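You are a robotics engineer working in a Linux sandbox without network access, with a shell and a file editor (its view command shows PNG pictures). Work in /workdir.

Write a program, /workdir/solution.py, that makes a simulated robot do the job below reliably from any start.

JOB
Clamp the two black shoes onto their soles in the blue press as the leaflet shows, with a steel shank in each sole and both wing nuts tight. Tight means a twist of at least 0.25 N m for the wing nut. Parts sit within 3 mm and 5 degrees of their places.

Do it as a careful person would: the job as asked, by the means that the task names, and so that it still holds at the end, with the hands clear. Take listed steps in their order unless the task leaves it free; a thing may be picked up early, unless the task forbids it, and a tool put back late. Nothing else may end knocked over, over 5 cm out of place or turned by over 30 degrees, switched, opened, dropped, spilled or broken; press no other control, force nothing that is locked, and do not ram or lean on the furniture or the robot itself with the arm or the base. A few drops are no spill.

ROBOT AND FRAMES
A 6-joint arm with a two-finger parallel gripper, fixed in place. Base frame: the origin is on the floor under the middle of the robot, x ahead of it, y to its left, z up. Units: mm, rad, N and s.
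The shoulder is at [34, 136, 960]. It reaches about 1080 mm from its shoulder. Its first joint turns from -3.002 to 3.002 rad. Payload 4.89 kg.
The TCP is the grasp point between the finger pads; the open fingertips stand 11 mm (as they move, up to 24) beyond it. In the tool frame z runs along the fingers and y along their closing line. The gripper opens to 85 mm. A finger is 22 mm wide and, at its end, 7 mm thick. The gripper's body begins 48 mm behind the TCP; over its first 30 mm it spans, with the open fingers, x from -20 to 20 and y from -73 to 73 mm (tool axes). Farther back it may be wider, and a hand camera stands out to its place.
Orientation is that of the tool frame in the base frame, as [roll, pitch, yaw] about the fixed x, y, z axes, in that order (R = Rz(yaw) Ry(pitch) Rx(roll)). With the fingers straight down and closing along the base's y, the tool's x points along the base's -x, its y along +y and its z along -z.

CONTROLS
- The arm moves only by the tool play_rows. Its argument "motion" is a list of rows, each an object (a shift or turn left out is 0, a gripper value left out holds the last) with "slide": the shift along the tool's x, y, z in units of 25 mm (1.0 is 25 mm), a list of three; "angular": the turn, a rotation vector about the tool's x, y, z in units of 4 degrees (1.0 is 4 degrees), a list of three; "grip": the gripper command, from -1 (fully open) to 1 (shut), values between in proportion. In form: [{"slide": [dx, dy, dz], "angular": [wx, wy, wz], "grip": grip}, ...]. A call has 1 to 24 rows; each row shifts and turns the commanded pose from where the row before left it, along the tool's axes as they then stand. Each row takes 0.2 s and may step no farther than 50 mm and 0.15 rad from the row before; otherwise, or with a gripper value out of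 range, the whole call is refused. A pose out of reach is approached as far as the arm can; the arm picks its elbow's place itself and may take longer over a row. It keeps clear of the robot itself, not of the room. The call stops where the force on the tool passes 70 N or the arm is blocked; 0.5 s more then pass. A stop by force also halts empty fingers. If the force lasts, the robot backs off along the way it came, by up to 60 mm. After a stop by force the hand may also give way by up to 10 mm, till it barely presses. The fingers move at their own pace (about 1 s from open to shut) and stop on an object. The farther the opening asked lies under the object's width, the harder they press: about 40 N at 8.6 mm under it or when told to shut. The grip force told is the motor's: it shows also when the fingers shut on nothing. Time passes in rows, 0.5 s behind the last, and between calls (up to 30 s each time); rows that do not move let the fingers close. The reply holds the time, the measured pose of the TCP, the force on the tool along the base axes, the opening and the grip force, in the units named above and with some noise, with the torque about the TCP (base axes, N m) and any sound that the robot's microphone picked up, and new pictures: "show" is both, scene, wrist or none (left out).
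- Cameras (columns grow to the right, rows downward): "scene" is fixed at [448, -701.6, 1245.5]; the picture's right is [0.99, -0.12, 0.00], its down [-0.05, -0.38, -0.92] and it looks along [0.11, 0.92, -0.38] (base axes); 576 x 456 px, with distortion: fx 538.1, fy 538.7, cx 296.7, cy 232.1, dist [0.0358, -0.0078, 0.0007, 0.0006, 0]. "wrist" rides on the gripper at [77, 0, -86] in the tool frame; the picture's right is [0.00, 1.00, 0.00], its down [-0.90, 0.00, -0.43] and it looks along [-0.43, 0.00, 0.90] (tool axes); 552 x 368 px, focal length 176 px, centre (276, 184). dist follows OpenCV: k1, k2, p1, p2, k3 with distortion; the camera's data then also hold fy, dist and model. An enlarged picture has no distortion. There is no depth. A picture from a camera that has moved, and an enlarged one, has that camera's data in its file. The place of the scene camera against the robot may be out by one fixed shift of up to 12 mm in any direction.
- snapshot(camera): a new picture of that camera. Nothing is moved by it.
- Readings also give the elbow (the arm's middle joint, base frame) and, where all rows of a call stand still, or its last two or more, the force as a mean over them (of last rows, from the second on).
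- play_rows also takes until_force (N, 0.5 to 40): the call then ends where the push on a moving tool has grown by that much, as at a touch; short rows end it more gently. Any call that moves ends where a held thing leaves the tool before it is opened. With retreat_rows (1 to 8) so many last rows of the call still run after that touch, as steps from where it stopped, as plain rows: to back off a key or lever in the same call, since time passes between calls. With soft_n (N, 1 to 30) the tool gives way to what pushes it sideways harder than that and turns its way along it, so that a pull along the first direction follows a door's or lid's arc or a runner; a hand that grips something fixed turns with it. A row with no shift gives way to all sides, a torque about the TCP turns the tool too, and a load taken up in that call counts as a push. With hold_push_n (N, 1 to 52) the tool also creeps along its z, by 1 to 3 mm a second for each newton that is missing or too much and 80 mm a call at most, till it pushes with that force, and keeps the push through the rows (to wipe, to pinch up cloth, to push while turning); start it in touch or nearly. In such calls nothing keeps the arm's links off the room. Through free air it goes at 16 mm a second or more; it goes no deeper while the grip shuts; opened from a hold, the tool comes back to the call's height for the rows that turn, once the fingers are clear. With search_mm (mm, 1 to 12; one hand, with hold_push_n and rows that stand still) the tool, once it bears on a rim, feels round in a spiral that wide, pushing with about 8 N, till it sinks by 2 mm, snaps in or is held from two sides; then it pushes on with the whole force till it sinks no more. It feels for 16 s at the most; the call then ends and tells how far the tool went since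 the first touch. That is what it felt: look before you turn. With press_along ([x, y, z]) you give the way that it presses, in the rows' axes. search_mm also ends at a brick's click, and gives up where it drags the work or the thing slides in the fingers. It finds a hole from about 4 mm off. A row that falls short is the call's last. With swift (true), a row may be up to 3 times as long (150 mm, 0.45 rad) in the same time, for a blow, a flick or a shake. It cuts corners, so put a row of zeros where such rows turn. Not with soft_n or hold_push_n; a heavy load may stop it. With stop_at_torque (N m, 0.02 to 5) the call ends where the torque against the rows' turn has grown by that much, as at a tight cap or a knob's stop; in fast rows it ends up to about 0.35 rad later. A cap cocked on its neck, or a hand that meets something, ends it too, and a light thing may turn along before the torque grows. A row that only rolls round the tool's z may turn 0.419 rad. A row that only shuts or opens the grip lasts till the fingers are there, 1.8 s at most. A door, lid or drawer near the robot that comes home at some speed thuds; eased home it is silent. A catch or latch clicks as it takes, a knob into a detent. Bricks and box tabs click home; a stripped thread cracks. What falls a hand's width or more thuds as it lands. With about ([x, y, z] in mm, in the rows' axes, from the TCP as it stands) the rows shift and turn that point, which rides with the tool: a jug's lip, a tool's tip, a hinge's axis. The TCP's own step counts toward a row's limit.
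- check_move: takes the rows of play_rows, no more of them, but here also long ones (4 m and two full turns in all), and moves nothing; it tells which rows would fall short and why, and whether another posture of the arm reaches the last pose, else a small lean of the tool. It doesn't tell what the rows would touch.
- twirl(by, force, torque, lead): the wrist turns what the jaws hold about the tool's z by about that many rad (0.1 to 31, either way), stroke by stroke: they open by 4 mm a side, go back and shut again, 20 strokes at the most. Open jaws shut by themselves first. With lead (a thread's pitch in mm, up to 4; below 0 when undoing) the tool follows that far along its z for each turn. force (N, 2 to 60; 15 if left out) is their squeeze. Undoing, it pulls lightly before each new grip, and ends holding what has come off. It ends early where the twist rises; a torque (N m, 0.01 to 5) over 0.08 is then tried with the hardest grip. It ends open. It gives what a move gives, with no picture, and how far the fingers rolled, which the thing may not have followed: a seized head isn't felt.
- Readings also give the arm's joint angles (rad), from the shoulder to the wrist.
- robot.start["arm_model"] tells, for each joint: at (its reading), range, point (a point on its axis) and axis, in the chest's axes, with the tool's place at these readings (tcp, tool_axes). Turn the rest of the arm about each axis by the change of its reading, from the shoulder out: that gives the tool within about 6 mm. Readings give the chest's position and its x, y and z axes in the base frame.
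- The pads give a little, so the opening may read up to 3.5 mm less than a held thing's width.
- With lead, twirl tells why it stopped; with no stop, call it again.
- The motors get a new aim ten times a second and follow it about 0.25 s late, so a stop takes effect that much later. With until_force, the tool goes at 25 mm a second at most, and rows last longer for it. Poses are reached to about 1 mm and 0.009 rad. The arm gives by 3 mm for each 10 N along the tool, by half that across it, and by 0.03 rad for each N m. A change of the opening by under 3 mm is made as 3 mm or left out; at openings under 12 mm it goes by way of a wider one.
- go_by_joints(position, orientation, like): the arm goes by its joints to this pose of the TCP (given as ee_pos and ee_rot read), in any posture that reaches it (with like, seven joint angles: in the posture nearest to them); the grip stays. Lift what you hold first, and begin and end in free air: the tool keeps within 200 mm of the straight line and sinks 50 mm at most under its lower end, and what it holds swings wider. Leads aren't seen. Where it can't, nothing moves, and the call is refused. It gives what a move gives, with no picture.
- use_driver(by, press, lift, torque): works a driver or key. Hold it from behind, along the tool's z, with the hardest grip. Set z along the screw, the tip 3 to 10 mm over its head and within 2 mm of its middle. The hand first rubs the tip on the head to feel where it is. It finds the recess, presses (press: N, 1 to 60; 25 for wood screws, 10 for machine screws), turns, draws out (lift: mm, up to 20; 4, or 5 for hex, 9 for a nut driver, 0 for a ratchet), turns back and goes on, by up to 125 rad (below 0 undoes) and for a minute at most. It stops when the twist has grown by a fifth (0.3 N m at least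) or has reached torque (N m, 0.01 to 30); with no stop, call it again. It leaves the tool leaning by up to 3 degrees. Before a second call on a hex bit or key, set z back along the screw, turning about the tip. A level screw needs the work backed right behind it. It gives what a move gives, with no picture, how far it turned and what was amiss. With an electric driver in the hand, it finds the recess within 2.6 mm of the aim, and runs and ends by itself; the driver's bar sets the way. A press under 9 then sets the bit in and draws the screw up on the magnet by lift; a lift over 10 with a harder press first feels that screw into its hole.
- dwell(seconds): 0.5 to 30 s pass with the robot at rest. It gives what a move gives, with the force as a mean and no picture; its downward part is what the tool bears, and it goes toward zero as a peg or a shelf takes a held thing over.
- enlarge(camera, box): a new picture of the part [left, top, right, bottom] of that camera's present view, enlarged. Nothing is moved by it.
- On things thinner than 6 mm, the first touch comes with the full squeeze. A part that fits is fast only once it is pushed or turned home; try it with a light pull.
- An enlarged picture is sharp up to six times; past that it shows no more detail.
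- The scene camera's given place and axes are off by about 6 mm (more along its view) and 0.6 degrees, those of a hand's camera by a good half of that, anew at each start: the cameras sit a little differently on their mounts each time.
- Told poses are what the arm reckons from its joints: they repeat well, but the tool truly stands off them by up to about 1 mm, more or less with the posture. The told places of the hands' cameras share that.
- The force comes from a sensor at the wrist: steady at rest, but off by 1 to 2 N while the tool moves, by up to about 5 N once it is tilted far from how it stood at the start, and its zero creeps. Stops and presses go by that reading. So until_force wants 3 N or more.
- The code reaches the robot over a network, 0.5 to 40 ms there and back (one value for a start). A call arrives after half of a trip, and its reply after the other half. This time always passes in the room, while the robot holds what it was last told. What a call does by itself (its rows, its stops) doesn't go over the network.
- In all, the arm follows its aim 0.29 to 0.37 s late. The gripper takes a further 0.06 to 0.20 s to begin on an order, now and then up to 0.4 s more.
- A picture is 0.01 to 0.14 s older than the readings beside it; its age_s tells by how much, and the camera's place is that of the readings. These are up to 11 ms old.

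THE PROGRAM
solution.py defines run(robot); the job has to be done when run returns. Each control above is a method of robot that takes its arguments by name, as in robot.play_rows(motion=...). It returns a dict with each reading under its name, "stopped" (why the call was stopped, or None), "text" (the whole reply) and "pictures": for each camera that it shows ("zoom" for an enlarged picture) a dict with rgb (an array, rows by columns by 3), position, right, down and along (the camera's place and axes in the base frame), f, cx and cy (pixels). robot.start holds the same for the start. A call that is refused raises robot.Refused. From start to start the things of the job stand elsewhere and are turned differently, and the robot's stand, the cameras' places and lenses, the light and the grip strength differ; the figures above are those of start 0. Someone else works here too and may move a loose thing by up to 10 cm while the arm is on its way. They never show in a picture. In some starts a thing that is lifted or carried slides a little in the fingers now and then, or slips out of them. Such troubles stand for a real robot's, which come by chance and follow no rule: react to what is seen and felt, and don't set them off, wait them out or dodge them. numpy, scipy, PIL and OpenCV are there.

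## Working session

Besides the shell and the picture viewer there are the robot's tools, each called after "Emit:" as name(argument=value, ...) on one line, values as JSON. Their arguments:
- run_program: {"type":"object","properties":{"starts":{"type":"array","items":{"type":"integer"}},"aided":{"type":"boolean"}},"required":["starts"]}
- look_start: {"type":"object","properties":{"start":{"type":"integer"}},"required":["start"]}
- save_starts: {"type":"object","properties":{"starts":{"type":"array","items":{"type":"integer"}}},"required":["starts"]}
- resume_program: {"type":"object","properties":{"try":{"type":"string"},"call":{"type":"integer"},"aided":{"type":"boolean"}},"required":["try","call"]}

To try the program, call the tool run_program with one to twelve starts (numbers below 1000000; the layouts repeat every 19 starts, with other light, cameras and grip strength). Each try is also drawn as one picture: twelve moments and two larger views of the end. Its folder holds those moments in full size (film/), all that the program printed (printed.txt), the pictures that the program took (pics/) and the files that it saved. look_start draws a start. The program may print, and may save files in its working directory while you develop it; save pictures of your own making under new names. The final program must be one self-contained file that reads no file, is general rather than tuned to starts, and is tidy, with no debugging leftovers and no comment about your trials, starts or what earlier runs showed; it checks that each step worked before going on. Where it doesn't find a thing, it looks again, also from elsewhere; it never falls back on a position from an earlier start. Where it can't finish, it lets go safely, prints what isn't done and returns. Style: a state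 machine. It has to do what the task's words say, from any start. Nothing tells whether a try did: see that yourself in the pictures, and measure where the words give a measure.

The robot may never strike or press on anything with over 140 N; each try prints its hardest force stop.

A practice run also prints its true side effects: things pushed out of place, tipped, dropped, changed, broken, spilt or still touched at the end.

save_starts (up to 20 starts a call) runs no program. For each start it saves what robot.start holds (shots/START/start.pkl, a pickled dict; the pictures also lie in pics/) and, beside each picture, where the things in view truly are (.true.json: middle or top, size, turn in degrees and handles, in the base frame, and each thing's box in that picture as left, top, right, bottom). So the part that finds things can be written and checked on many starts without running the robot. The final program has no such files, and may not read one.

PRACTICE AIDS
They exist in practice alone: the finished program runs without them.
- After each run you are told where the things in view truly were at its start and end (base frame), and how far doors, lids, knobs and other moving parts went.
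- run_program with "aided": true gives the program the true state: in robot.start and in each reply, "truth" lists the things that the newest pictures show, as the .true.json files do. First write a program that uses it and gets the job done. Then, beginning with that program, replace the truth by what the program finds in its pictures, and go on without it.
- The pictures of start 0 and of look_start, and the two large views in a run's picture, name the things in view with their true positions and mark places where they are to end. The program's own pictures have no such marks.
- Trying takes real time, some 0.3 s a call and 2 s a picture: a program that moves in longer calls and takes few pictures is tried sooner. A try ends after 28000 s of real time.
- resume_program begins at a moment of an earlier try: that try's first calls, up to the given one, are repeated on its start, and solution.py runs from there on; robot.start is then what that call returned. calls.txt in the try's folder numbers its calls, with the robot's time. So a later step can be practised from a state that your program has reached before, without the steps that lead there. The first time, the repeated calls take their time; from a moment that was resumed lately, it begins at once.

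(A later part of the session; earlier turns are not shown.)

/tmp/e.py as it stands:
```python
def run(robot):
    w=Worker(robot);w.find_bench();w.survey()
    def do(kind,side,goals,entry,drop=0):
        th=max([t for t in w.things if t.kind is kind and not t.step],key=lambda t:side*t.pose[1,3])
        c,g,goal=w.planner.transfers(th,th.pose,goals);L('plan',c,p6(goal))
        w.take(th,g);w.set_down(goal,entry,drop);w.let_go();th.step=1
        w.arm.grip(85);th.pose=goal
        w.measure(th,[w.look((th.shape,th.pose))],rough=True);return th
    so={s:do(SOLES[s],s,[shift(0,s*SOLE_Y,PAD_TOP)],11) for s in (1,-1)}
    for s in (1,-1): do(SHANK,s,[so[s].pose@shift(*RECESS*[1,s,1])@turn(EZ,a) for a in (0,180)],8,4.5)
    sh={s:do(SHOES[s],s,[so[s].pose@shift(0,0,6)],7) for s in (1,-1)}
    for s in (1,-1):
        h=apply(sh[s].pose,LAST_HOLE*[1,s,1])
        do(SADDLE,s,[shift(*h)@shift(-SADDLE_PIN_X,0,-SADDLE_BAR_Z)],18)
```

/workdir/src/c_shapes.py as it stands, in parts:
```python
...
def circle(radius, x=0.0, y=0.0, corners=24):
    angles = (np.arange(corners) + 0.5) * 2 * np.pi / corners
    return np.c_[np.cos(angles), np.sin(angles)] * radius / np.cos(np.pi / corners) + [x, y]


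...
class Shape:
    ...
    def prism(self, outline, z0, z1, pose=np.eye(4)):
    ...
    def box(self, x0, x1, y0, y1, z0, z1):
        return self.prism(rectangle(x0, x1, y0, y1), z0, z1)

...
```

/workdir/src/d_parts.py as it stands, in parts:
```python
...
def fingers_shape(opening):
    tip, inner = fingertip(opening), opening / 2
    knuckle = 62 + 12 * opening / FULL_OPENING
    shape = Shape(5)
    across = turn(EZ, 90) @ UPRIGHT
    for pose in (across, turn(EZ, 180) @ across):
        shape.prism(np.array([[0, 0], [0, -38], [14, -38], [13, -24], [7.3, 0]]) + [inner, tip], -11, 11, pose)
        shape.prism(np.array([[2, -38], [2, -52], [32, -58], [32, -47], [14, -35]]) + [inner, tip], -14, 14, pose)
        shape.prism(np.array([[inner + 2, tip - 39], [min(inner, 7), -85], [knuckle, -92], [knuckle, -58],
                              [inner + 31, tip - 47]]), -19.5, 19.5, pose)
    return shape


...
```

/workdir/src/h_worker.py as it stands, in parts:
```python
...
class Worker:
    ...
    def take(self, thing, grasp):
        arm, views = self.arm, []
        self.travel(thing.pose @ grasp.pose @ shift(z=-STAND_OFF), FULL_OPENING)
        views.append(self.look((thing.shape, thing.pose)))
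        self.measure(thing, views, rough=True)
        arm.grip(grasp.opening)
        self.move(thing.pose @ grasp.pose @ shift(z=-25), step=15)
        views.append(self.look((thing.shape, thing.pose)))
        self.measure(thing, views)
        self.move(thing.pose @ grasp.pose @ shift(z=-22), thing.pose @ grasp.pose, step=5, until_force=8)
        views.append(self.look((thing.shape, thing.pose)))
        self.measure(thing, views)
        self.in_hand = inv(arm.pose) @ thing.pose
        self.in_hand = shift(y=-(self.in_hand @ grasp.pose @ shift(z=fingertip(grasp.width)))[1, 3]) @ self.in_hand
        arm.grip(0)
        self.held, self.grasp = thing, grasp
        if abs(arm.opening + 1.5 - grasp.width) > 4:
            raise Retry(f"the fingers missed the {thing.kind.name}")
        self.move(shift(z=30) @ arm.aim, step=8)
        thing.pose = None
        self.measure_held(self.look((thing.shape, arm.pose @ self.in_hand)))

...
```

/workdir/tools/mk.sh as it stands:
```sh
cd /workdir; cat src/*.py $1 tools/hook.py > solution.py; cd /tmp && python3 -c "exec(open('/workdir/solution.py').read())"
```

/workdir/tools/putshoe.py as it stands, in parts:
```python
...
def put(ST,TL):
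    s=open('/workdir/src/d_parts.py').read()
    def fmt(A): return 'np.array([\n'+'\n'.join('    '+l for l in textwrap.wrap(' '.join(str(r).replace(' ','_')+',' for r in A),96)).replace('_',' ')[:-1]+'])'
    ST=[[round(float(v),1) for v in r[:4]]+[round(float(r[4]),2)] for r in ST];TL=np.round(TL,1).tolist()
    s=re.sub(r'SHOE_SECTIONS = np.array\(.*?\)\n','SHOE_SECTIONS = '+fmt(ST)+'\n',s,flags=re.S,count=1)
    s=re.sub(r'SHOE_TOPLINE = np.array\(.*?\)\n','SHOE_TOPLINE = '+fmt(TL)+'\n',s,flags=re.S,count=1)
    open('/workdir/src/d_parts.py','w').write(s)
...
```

View /workdir/v/a.png

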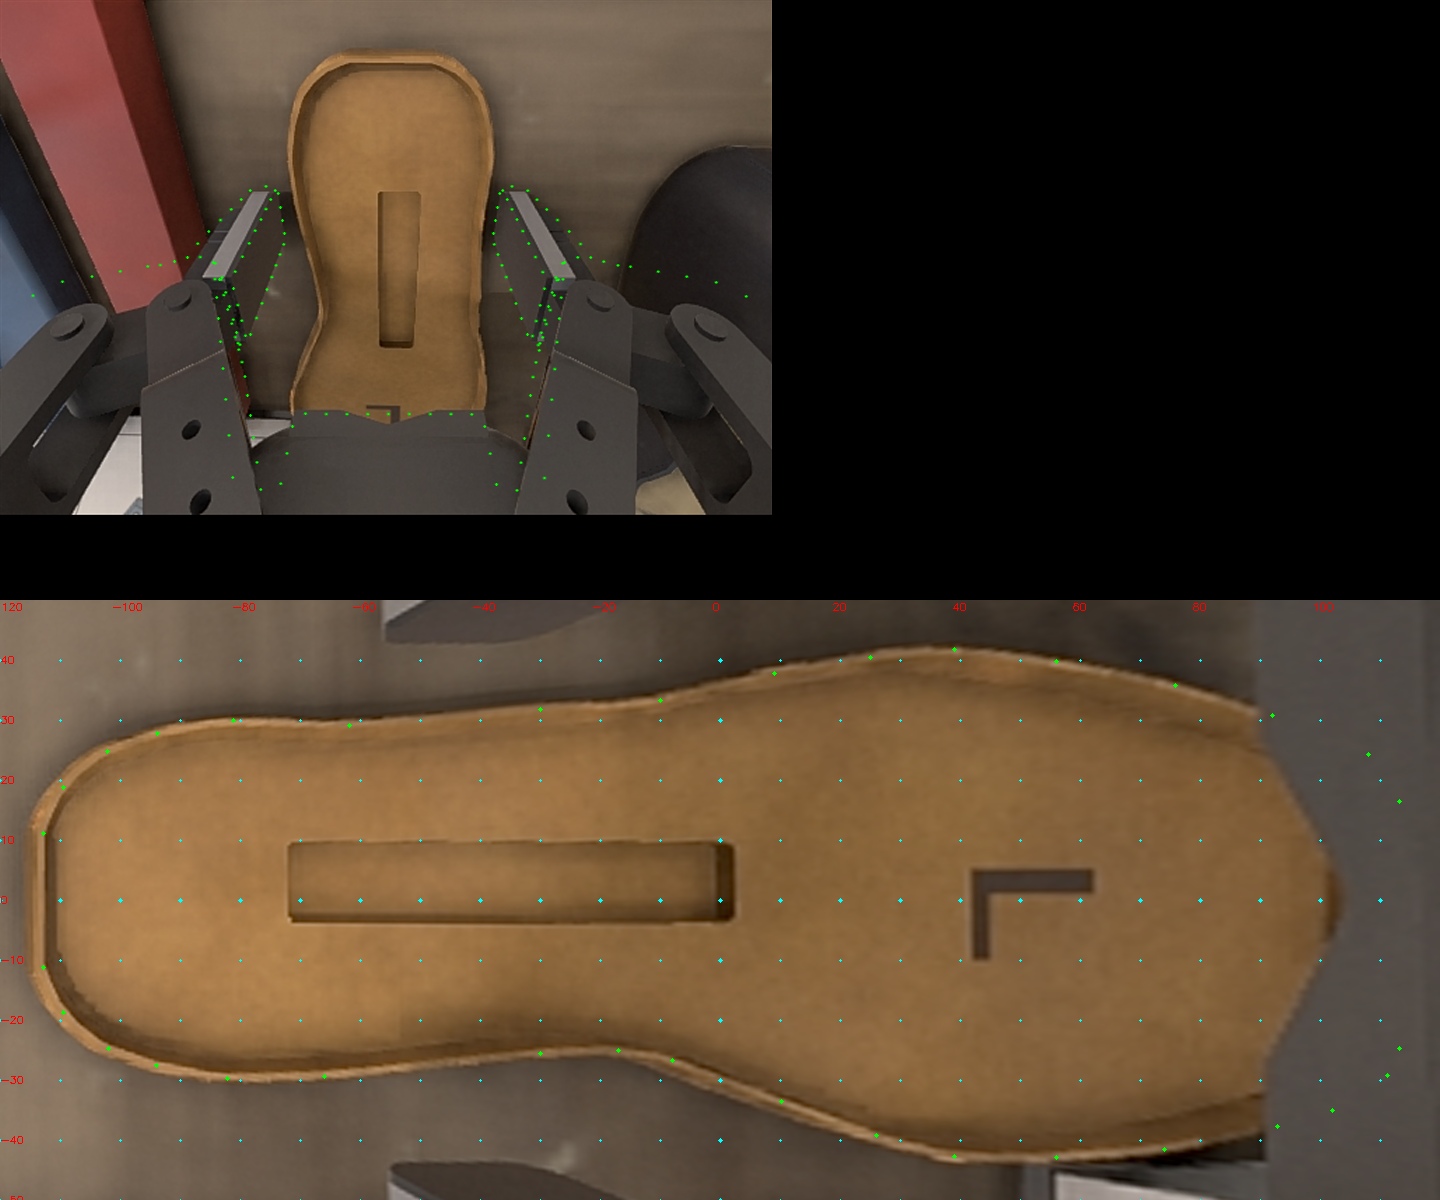

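```bash
cd /workdir && python3 - <<'E'
s=open('src/d_parts.py').read()
s=s.replace('''-19.5, 19.5, pose)
    return shape
''','''-19.5, 19.5, pose)
    return shape.box(-20, 20, -14, 14, -75, -53).prism(circle(37.5, corners=12), -100, -70)
''')
open('src/d_parts.py','w').write(s)
s=open('src/h_worker.py').read()
s=s.replace("if abs(arm.opening + 1.5 - grasp.width) > 4:","if not -10 < arm.opening - grasp.width < 4:")
open('src/h_worker.py','w').write(s)
E
sed -i 's/^def run(robot):/SEEN=.3\ndef run(robot):/' /tmp/e.py; bash tools/mk.sh /tmp/e.py
```

```text
(no output)
```

Emit:
run_program(starts=[16], aided=true)

```text
start 16: the program ran to its end; ended at 110 s after 63 calls; force stops 0; side effects: none; picture: runs/012_start16/film.png
truly, at the start (base frame, mm): left gum cup sole middle [306.0, 581.0, 746.0], turned 45.0 degrees; left black shoe without sole middle [244.0, 678.0, 777.0], turned 44.0 degrees; press saddle middle [147.0, 751.0, 777.0], turned 53.0 degrees; steel shank middle [95.0, 560.0, 759.0], turned -45.0 degrees; press washer middle [155.0, 500.0, 759.0], turned -45.0 degrees; right gum cup sole middle [670.0, 217.0, 746.0], turned 45.0 degrees; right black shoe without sole middle [750.0, 139.0, 777.0], turned 44.0 degrees; press saddle middle [909.0, 128.0, 752.0], turned 31.0 degrees; steel shank middle [523.0, 110.0, 759.0], turned -45.0 degrees; press washer middle [583.0, 51.0, 759.0], turned -45.0 degrees; press beam middle [314.0, 474.0, 749.0], turned 45.0 degrees; wing nut middle [73.0, 512.0, 751.0], turned -57.0 degrees; wing nut middle [652.0, 137.0, 751.0], turned -135.0 degrees; right hardware board middle [570.0, 64.0, 752.0], turned -45.0 degrees; leaflet middle [603.0, 514.0, 873.0], turned -45.0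 degrees
truly, at the end (base frame, mm): left gum cup sole middle [405.0, 384.0, 772.0], turned 43.0 degrees; left black shoe without sole middle [244.0, 678.0, 777.0], turned 44.0 degrees; press saddle middle [147.0, 751.0, 777.0], turned 53.0 degrees; steel shank middle [95.0, 560.0, 759.0], turned -45.0 degrees; press washer middle [155.0, 500.0, 759.0], turned -45.0 degrees; right gum cup sole middle [670.0, 217.0, 746.0], turned 45.0 degrees; right black shoe without sole middle [750.0, 139.0, 777.0], turned 44.0 degrees; press saddle middle [909.0, 128.0, 752.0], turned 31.0 degrees; steel shank middle [523.0, 110.0, 759.0], turned -45.0 degrees; press washer middle [583.0, 51.0, 759.0], turned -45.0 degrees; press beam middle [314.0, 474.0, 749.0], turned 45.0 degrees; wing nut middle [73.0, 512.0, 751.0], turned -57.0 degrees; wing nut middle [652.0, 137.0, 751.0], turned -135.0 degrees; leaflet middle [603.0, 514.0, 873.0], turned -45.0 degrees; left hardware board middle [142.0, 513.0, 752.0], turned -45.0 degrees; right hardware board middle [570.0, 64.0, 752.0], turned -45.0 degrees
truly, parts that move: far heel flap of the upper turns from 110 (shut) to 0 (open) degrees: -0 at the start, -0 to -0 on the way, -0 at the end; heel end flap of the upper turns from 110 (shut) to 0 (open) degrees: -0 at the start, -0 to -0 on the way, -0 at the end
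                               ^^^^^^^^^^
AttributeError: 'NoneType' object has no attribute 'pose'
```

```bash
cd /workdir && tail -n +18 runs/012*/log.txt | cut -c1-190 | sed 's/  */ /g'
```

```text
 34 plan 7.495953381928016 0.0 50.0 22.1 0.0 0.0 0.0
 34 TAKE sole 64.8 257.8 0.4 -0.3 -0.6 -0.3 tool 4.6 258.1 21.2 -0.3 -0.6 -0.3 w 58.5 cpu 30
 37 #17 polish sole v [7] 65.0 257.4 0.5 -0.2 -0.2 0.2 s=0.81 | err [ 0.2 -0.3 0.4] 0.3 tilt 0
 38 play 4.0 258.1 91.7 -0.1 -0.7 -0.2 w 72.5 ff 0.0 F [0. 1.2 0.4] M [-0.19, 0.02, 0.03] 
 41 #18 fit sole v [8] 65.0 257.4 0.6 0.1 -0.2 0.1 s=0.80 | err [ 0.2 -0.4 0.4] 0.2 tilt 0
 42 play {'until_force': 8} 6.0 257.2 21.7 0.3 -0.5 0.4 w 72.5 ff 0.0 F [-0.6 0.7 0.4] M [-0.11, -0.08, 0.02] 
 44 #19 fit sole v [9] 65.0 257.4 0.5 0.6 -0.2 0.0 s=0.79 | err [ 0.1 -0.4 0.3] 0.1 tilt 0
 45 play 5.5 257.0 23.1 0.3 -0.3 0.1 w 51.5 ff 36.1 F [-0.5 0.8 3.2] M [-0.06, 0.23, 0.0] 
 48 #20 held -3.4 -0.8 15.1 -0.8 -7.9 -2.7 | sole v [10] 70.9 259.5 23.9 1.1 -8.1 2.7 s=0.51 | err [ 5.3 3. -4.2] 2.8 tilt 0
 51 #21 held -3.7 -1.6 17.3 -0.2 -9.4 -2.9 | sole v [11] 0.4 48.8 48.1 -0.7 -1.8 0.2 s=0.50 | err [ 4.9 1.8 -6. ] 3.3 tilt 8
 54 #22 held -3.8 -1.6 17.5 -0.6 -9.4 -2.8 | sole v [12] -0.1 50.0 36.2 0.3 0.0 -0.3 s=0.52 | err [ 5.3 2.2 -5.9] 2.7 tilt 10
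 55 play {'until_force': 4} -60.9 51.5 59.2 -0.9 9.3 -3.0 w 51.5 ff 34.9 F [-0.2 0.4 0.2] M [-0.02, -0.13, 0.05] 
 57 #23 held -1.5 -1.3 18.3 -1.4 -13.9 -2.2 | sole v [13] -1.1 49.5 24.3 0.9 -4.5 -0.7 s=0.59 | err [ 3.2 2.3 -6.8] 3.4 tilt 5
 58 play -60.9 51.5 59.2 -0.9 9.4 -3.0 w 72.5 ff 0.1 F [-0.7 0.1 0.3] M [-0.0, -0.11, 0.02] 
 61 play -49.6 52.4 127.6 -0.9 9.4 -3.0 w 85.0 ff 0.1 F [-0.3 0.6 -0.1] M [-0.13, -0.08, 0.02] 
 63 #24 polish sole v [14] -4.7 48.3 26.8 -0.7 2.5 -0.8 s=0.83 | err [ 0.3 -0.2 0.6] 1.2 tilt 2
 63 plan inf None
 63 Traceback (most recent call last):
 File "solution.py", line 1309, in run
 try: _run(Spy(robot))
 ~~~~^^^^^^^^^^^^
 File "solution.py", line 1233, in run
 so={s:do(SOLES[s],s,[shift(0,s*SOLE_Y,PAD_TOP)],11) for s in (1,-1)}
 ~~^^^^^^^^^^^^^^^^^^^^^^^^^^^^^^^^^^^^^^^^^^^
 File "solution.py", line 1230, in do
 w.take(th,g);w.set_down(goal,entry,drop);w.let_go();th.step=1
 ~~~~~~^^^^^^
 File "solution.py", line 1299, in _t
 L('TAKE',thing.kind.name,p6(thing.pose),'tool',tp6(thing.pose@grasp.pose),'w',grasp.width,f'cpu {time.process_time()-_t0:.0f}');return _tk(w,thing,grasp,*a,**k)
 ^^^^^^^^^^
AttributeError: 'NoneType' object has no attribute 'pose'

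 63 cpu 32
```

```bash
cd /workdir && ls -la . src tools && wc -l src/*
```

```text
.:
total 234116
drwxr-xr-x  9 agent agent      4096 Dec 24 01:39 .
drwxr-xr-x 22 root  root       4096 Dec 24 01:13 ..
-rw-r--r--  1 agent agent       672 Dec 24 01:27 foot.npy
drwxr-xr-x  2 agent agent      4096 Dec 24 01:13 pics
drwxr-xr-x 28 agent agent      4096 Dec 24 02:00 runs
-rw-r--r--  1 agent agent      1176 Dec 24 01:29 shoe.npy
-rw-r--r--  1 agent agent  63384291 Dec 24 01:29 shoeviews.pkl
drwxr-xr-x 29 agent agent      4096 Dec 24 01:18 shots
-rw-r--r--  1 agent agent     62742 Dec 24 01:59 solution.py
drwxr-xr-x  2 agent agent      4096 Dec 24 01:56 src
drwxr-xr-x  3 agent agent      4096 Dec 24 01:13 start0
-rw-r--r--  1 agent agent 115931711 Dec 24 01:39 survey.pkl
drwxr-xr-x  2 agent agent      4096 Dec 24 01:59 tools
drwxr-xr-x  2 agent agent      4096 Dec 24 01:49 v
-rw-r--r--  1 agent agent  60297411 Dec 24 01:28 views.pkl

src:
total 80
drwxr-xr-x 2 agent agent  4096 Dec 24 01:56 .
drwxr-xr-x 9 agent agent  4096 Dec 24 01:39 ..
-rw-r--r-- 1 agent agent  2629 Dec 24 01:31 a_base.py
-rw-r--r-- 1 agent agent  6993 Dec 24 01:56 b_arm.py
-rw-r--r-- 1 agent agent  6438 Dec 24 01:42 c_shapes.py
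-rw-r--r-- 1 agent agent  8645 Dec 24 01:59 d_parts.py
-rw-r--r-- 1 agent agent 15892 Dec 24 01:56 e_vision.py
-rw-r--r-- 1 agent agent  4115 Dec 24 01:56 f_bench.py
-rw-r--r-- 1 agent agent  6530 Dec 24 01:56 g_plan.py
-rw-r--r-- 1 agent agent  6887 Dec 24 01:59 h_worker.py

tools:
total 92
drwxr-xr-x 2 agent agent 4096 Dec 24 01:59 .
drwxr-xr-x 9 agent agent 4096 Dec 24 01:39 ..
-rw-r--r-- 1 agent agent 1498 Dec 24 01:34 collect.py
-rw-r--r-- 1 agent agent 4726 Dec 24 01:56 dev.py
-rw-r--r-- 1 agent agent  228 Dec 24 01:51 es.sh
-rw-r--r-- 1 agent agent 1332 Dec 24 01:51 evalsurvey.py
-rw-r--r-- 1 agent agent  869 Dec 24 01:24 ex.py
-rw-r--r-- 1 agent agent 3423 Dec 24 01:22 explore1.py
-rw-r--r-- 1 agent agent 3760 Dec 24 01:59 hook.py
-rw-r--r-- 1 agent agent  799 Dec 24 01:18 lay.py
-rw-r--r-- 1 agent agent  370 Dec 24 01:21 lg.py
-rw-r--r-- 1 agent agent 2043 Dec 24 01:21 m0.py
-rw-r--r-- 1 agent agent 1667 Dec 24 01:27 m1.py
-rw-r--r-- 1 agent agent 2297 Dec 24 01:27 m2.py
-rw-r--r-- 1 agent agent 3557 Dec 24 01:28 m3.py
-rw-r--r-- 1 agent agent  695 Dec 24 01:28 m4.py
-rw-r--r-- 1 agent agent 1846 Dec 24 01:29 m5.py
-rw-r--r-- 1 agent agent  124 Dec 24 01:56 mk.sh
-rw-r--r-- 1 agent agent 2237 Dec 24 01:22 mm.py
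-rw-r--r-- 1 agent agent  723 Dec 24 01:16 mont.py
-rw-r--r-- 1 agent agent  825 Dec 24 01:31 putshoe.py
-rw-r--r-- 1 agent agent  683 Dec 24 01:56 sv.py
   97 src/a_base.py
  168 src/b_arm.py
  138 src/c_shapes.py
  181 src/d_parts.py
  293 src/e_vision.py
   74 src/f_bench.py
  131 src/g_plan.py
  141 src/h_worker.py
 1223 total
```

```bash
cd /workdir && cat src/a_base.py src/b_arm.py src/c_shapes.py
```

```text
"""Clamps a pair of shoes onto their soles in the sole press.

Lengths are in mm and poses are 4 x 4 matrices. Once the press is found, all poses are
given in the bench frame: its origin lies on the bench top under the middle of the press,
x runs from the heels to the toes, y to the left and z up.
"""
import functools
import itertools

import cv2
import numpy as np
from scipy.spatial import ConvexHull
from scipy.spatial.transform import Rotation

EX, EY, EZ = np.eye(3)


class Retry(Exception):
    """A step did not work, and the state of the job has to be looked at again."""


# ---------------------------------------------------------------- poses

def shift(x=0.0, y=0.0, z=0.0):
    pose = np.eye(4)
    pose[:3, 3] = x, y, z
    return pose


def spin(rotvec):
    pose = np.eye(4)
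    pose[:3, :3] = cv2.Rodrigues(np.array(rotvec, float))[0]
    return pose


def turn(axis, degrees):
    return spin(np.radians(degrees) * np.asarray(axis))


def flat(x, y, z=0.0, yaw=0.0):
    return shift(x, y, z) @ turn(EZ, yaw)


def inv(pose):
    back = np.eye(4)
    back[:3, :3] = pose[:3, :3].T
    back[:3, 3] = -pose[:3, 3] @ pose[:3, :3]
    return back


def apply(pose, points):
    return np.asarray(points, float) @ pose[:3, :3].T + pose[:3, 3]


def rotvec_of(matrix):
    return Rotation.from_matrix(matrix[:3, :3]).as_rotvec()


def nudged(pose, delta):
    """The pose shifted by delta[:3] and turned about its own origin by delta[3:]."""
    moved = spin(delta[3:]) @ pose
    moved[:3, 3] = pose[:3, 3] + delta[:3]
    return moved


def difference(start, goal):
    """The delta for which nudged(start, delta) is the goal."""
    return np.r_[goal[:3, 3] - start[:3, 3], rotvec_of(goal[:3, :3] @ start[:3, :3].T)]


def apart(a, b):
    """Distance in mm and angle in degrees between two poses."""
    delta = difference(a, b)
    return np.linalg.norm(delta[:3]), np.degrees(np.linalg.norm(delta[3:]))


def yaw_of(pose):
    return np.degrees(np.arctan2(pose[1, 0], pose[0, 0]))


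def tilt_of(pose):
    return np.degrees(np.arccos(np.clip(pose[2, 2], -1, 1)))


def wrap(degrees, period=360.0):
    return (degrees + period / 2) % period - period / 2


def unit(vectors):
    vectors = np.asarray(vectors, float)
    return vectors / np.maximum(np.linalg.norm(vectors, axis=-1, keepdims=True), 1e-9)


def hand(x, y, z, yaw=0.0, pitch=0.0, roll=0.0):
    """A tool pose with the fingers down. At yaw 0 they close along y and the camera is on
    the -x side; pitch leans the hand toward its camera, and roll toward its -y finger."""
    return flat(x, y, z, yaw) @ turn(EX, roll) @ turn(EY, 180 - pitch)


# ---------------------------------------------------------------- the arm

FULL_OPENING = 85.0


def fingertip(opening):
    """How far the fingertips stand beyond the TCP at this opening."""
    return np.sqrt(57.5 ** 2 - (opening / 2 - 5.6) ** 2) - 33.0


class Kinematics:
    """The arm's chain, from robot.start["arm_model"], in the base frame."""

    SPARE = np.array([0.1, 0.1, 0.25, 0.1, 0.1, 0.1])

    def __init__(self, start):
        model = start["arm_model"]
        chest = shift(*start["chest position"])
        chest[:3, :3] = np.array(start["chest axes"]).T
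        self.zero = np.array(model["at"])
        self.limits = np.array(model["range"])
        self.joints = np.flatnonzero(self.limits[:, 1] > self.limits[:, 0])
        self.points = apply(chest, model["point"])
        self.axes = unit(np.array(model["axis"]) @ chest[:3, :3].T)
        tool = shift(*model["tcp"])
        tool[:3, :3] = Rotation.from_matrix(np.array(model["tool_axes"]).T).as_matrix()
        self.tool = chest @ tool

    def forward(self, angles):
        """The tool's pose, and a point on each joint's axis with that axis."""
        chain, points, axes = np.eye(4), [], []
        for j in self.joints:
            points.append(apply(chain, self.points[j]))
            axes.append(chain[:3, :3] @ self.axes[j])
            link = spin(self.axes[j] * (angles[j] - self.zero[j]))
            link[:3, 3] = self.points[j] - link[:3, :3] @ self.points[j]
            chain = chain @ link
        return chain @ self.tool, np.array(points), np.array(axes)

    def solve(self, goal):
        """Joint angles that reach the goal with room to spare, the elbow up, or None."""
        angles = self.zero.copy()
        there, here = (pose[:3, 3] - self.points[0] for pose in (goal, self.tool))
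        angles[0] += np.arctan2(np.cross(here, there)[2], here[:2] @ there[:2])
        angles[-1] += np.radians(yaw_of(inv(self.forward(angles)[0]) @ goal))
        for _ in range(14):
            tool, points, axes = self.forward(angles)
            error = difference(tool, goal) * [1, 1, 1, 300, 300, 300]
            if np.linalg.norm(error) < 1:
                angles[-1] = wrap(angles[-1], 2 * np.pi)
                low, high = self.limits[self.joints].T
                moving = angles[self.joints]
                inside = np.all((moving > low + self.SPARE) & (moving < high - self.SPARE))
                wrist_bent = np.linalg.norm(np.cross(axes[3], axes[5])) > 0.45
                return angles if inside and wrist_bent else None
            jacobian = np.c_[np.cross(axes, tool[:3, 3] - points), 300 * axes].T
            step = np.linalg.solve(jacobian.T @ jacobian + 25 * np.eye(6), jacobian.T @ error)
            angles[self.joints] += step * min(1.0, 0.5 / np.abs(step).max())
        return None


class Arm:
    """Moves the tool to poses in the bench frame and keeps the newest readings.

    Rows add to the arm's aim, about which the measured pose scatters, so the aim is
    followed with a Kalman filter."""

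    SCATTER = np.diag(np.r_[[0.35] * 3, [0.003] * 3] ** 2)

    def __init__(self, robot):
        self.robot = robot
        self.kinematics = Kinematics(robot.start)
        self.frame = np.eye(4)
        self.reading = robot.start
        self.aim, self.doubt = self.pose, self.SCATTER

    @property
    def pose(self):
        told = shift(*self.reading["ee_pos"])
        told[:3, :3] = Rotation.from_euler("xyz", self.reading["ee_rot"]).as_matrix()
        return inv(self.frame) @ told

    @property
    def angles(self):
        return np.array(self.reading["joint angles"])

    @property
    def opening(self):
        return self.reading["width"]

    @property
    def force(self):
        told = self.reading.get("mean force", self.reading["contact_force"])
        return np.array(told) @ self.frame[:3, :3]

    @property
    def torque(self):
        return np.array(self.reading["torque"]) @ self.frame[:3, :3]

    def reach(self, pose):
        """The last joint's angle and the wrist's bodies at a pose, or None if it is out of reach."""
        angles = self.kinematics.solve(self.frame @ pose)
        if angles is None:
            return None
        joints = apply(inv(self.frame), self.kinematics.forward(angles)[1])
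        forearm = joints[3] + 0.3 * (joints[2] - joints[3])
        return angles[-1], [(PALM, pose), *((WRIST, shift(*point)) for point in (forearm, *joints[3:5]))]

    def move_frame(self, change):
        self.frame, self.aim = self.frame @ change, inv(change) @ self.aim

    def play(self, rows, aim, **options):
        """Plays rows that lead to the aim. Returns why the arm stopped early, or None."""
        self.reading = self.robot.play_rows(motion=rows, **options)
        stopped = self.reading["stopped"]
        distance, angle = apart(aim, self.pose)
        if stopped or "hold_push_n" in options or distance > 8 or angle > 2:
            self.aim, self.doubt = self.pose, 9 * self.SCATTER
            return stopped or (None if "hold_push_n" in options else "fell short")
        lever = np.eye(6)
        lever[:3, 3:] = np.cross(aim[:3, 3] - self.aim[:3, 3], np.eye(3))
        doubt = lever @ self.doubt @ lever.T + 0.02 * self.SCATTER
        if max(apart(aim, self.aim)) > 2:
            gain = doubt @ np.linalg.inv(doubt + self.SCATTER)
            aim, doubt = nudged(aim, gain @ difference(aim, self.pose)), doubt - gain @ doubt
        self.aim, self.doubt = aim, doubt
        return None

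    def move(self, *poses, step=45.0, turn_step=0.14, opening=None, **options):
        """Straight moves through the poses. Returns why the arm stopped early, or None."""
        stations = list(subdivide(self.aim, poses, step, turn_step))
        for first in range(0, len(stations), 24):
            batch = stations[first:first + 24]
            rows = rows_through(self.aim, batch)
            if opening is not None:
                rows[0]["grip"] = grip_value(opening)
            stopped = self.play(rows, batch[-1], **options)
            if stopped:
                return stopped
        return None

    def grip(self, opening):
        self.play([{"grip": grip_value(opening)}, {}, {}], self.aim)

    def rest(self):
        self.play([{}, {}, {}], self.aim)


def rows_through(here, poses):
    steps = [inv(a) @ b for a, b in zip([here, *poses], poses)]
    return [{"slide": np.round(step[:3, 3] / 25, 6).tolist(),
             "angular": np.round(np.degrees(rotvec_of(step)) / 4, 6).tolist()} for step in steps]


def grip_value(opening):
    return float(np.clip(1 - 2 * opening / FULL_OPENING, -1, 1))


def subdivide(here, poses, step, turn_step):
    for goal in poses:
        delta = difference(here, goal)
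        count = int(max(1, np.ceil(np.linalg.norm(delta[:3]) / step),
                        np.ceil(np.linalg.norm(delta[3:]) / min(turn_step, 0.5))))
        for k in range(1, count + 1):
            yield nudged(here, delta * k / count)
        here = goal


# ---------------------------------------------------------------- shapes

def circle(radius, x=0.0, y=0.0, corners=24):
    angles = (np.arange(corners) + 0.5) * 2 * np.pi / corners
    return np.c_[np.cos(angles), np.sin(angles)] * radius / np.cos(np.pi / corners) + [x, y]


def rectangle(x0, x1, y0, y1):
    return np.array([[x0, y0], [x1, y0], [x1, y1], [x0, y1]], float)


def along(a, b, spacing):
    count = max(1, int(round(np.linalg.norm(b - a) / spacing)))
    return a + (b - a) * ((np.arange(count) + 0.5) / count)[:, None]


class Shape:
    """A thing's edges, as points with a tangent and the normals of the two faces that meet
    there, the convex solids that fill it, as sets of planes, and its colours."""

    def __init__(self, spacing):
        self.spacing = spacing
        self.edges = np.zeros((0, 4, 3))
        self.creased = np.zeros(0, bool)
        self.solids = []
        self.tints, self.skin = (), np.zeros((0, 3))

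    @property
    def points(self):
        return self.edges[:, 0]

    def bounds(self):
        return np.array([self.points.min(axis=0), self.points.max(axis=0)])

    def ball(self):
        middle = self.bounds.mean(axis=0)
        return middle, np.linalg.norm(self.points - middle, axis=1).max()

    def painted(self, skin, *tints):
        """Sets the thing's colours, and points at which they show."""
        self.skin, self.tints = np.array(skin, float), tints
        return self

    def edge(self, a, b, face, other_face, creased=True, pose=np.eye(4)):
        points = apply(pose, along(a, b, self.spacing))
        vectors = unit([b - a, face, other_face]) @ pose[:3, :3].T
        rows = np.concatenate([points[:, None], np.tile(vectors, (len(points), 1, 1))], axis=1)
        self.edges = np.concatenate([self.edges, rows])
        self.creased = np.r_[self.creased, [creased] * len(points)]

    def ring(self, outline, z, face=EZ, wall=1.0, pose=np.eye(4)):
        """A closed edge, anticlockwise; with wall=0 it shows only from the side of its face."""
        corners = np.c_[outline, np.broadcast_to(z, len(outline))]
        for a, b in zip(corners, np.roll(corners, -1, axis=0)):
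            side = wall * unit(np.cross(b - a, EZ)) + (1 - wall) * face
            self.edge(a, b, face, side, pose=pose)
        return self

    def fill(self, outline, z0, z1, pose=np.eye(4)):
        corners = np.c_[outline, np.zeros(len(outline))]
        normals = np.r_[unit(np.cross(np.roll(corners, -1, axis=0) - corners, EZ)), [EZ, -EZ]]
        anchors = apply(pose, np.r_[corners, [EZ * z1, EZ * z0]])
        normals = normals @ pose[:3, :3].T
        self.solids.append(np.c_[normals, -np.sum(normals * anchors, axis=1)])
        return self

    def prism(self, outline, z0, z1, pose=np.eye(4)):
        self.ring(outline, z1, EZ, pose=pose).ring(outline, z0, -EZ, pose=pose)
        corners = np.c_[outline, np.zeros(len(outline))]
        walls = unit(np.cross(np.roll(corners, -1, axis=0) - corners, EZ))
        if z1 - z0 > 1.5 * self.spacing:
            for corner, wall, previous in zip(corners, walls, np.roll(walls, 1, axis=0)):
                self.edge(corner + EZ * z0, corner + EZ * z1, wall, previous, wall @ previous < 0.5, pose)
        return self.fill(outline, z0, z1, pose)

    def box(self, x0, x1, y0, y1, z0, z1):
        return self.prism(rectangle(x0, x1, y0, y1), z0, z1)

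    def loft(self, sections):
        """A smooth skin over a row of arches."""
        faces = unit(np.cross(sections[1:, :-1] - sections[:-1, 1:], sections[:-1, :-1] - sections[1:, 1:]))
        faces = np.pad(faces, ((1, 1), (1, 1), (0, 0)))
        faces[0], faces[-1], faces[:, 0], faces[:, -1] = -EX, EX, -EZ, -EZ
        for i, j in np.ndindex(sections.shape[:2]):
            if i + 1 < len(sections):
                self.edge(sections[i, j], sections[i + 1, j], faces[i + 1, j], faces[i + 1, j + 1], False)
            if j + 1 < sections.shape[1]:
                self.edge(sections[i, j], sections[i, j + 1], faces[i, j + 1], faces[i + 1, j + 1], False)
        for pair in zip(sections[:, ::2], sections[1:, ::2]):
            self.solids.append(ConvexHull(np.concatenate(pair)).equations + [0, 0, 0, 0.8])
        return self

    def distance(self, points):
        """A lower bound of the points' distance from the solids; negative inside."""
        nearest = np.full(len(points), np.inf)
        for planes in self.solids:
            nearest = np.minimum(nearest, (points @ planes[:, :3].T + planes[:, 3]).max(axis=1))
        return nearest

    def hides(self, eye, points, margin=-0.3):
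        """Which of the points the solids, grown by the margin, hide from the eye."""
        hidden = np.zeros(len(points), bool)
        for planes in self.solids:
            outside = planes[:, :3] @ eye + planes[:, 3] - margin
            slope = (points - eye) @ planes[:, :3].T + 1e-9
            crossing = -outside / slope
            enter = np.where(slope < 0, crossing, 0).max(axis=1)
            leave = np.where(slope > 0, crossing, 1).min(axis=1)
            hidden |= np.maximum(enter, 0) < np.minimum(leave, 1)
        return hidden

    def seen_from(self, eye):
        """The edges that show from the eye, and which of them are outlines."""
        facing = np.einsum("nij,nj->ni", self.edges[:, 2:], eye - self.points) > 0
        outline = facing[:, 0] != facing[:, 1]
        shown = np.flatnonzero(outline | (facing[:, 0] & self.creased))
        shown = shown[~self.hides(eye, self.points[shown])]
        return self.edges[shown], outline[shown]


def clearance(bodies, obstacles, enough):
    """The least gap between two lists of (shape, pose), up to enough."""
    least = enough
    for (body, body_pose), (obstacle, obstacle_pose) in itertools.product(bodies, obstacles):
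        relative = inv(obstacle_pose) @ body_pose
        span = np.linalg.norm(apply(relative, body.ball[0]) - obstacle.ball[0])
        if span > body.ball[1] + obstacle.ball[1] + least:
            continue
        for solid, points in ((obstacle, apply(relative, body.points)),
                              (body, apply(inv(relative), obstacle.points))):
            near = np.all((points > solid.bounds[0] - enough) & (points < solid.bounds[1] + enough), axis=1)
            if near.any():
                least = min(least, solid.distance(points[near]).min())
    return least
```

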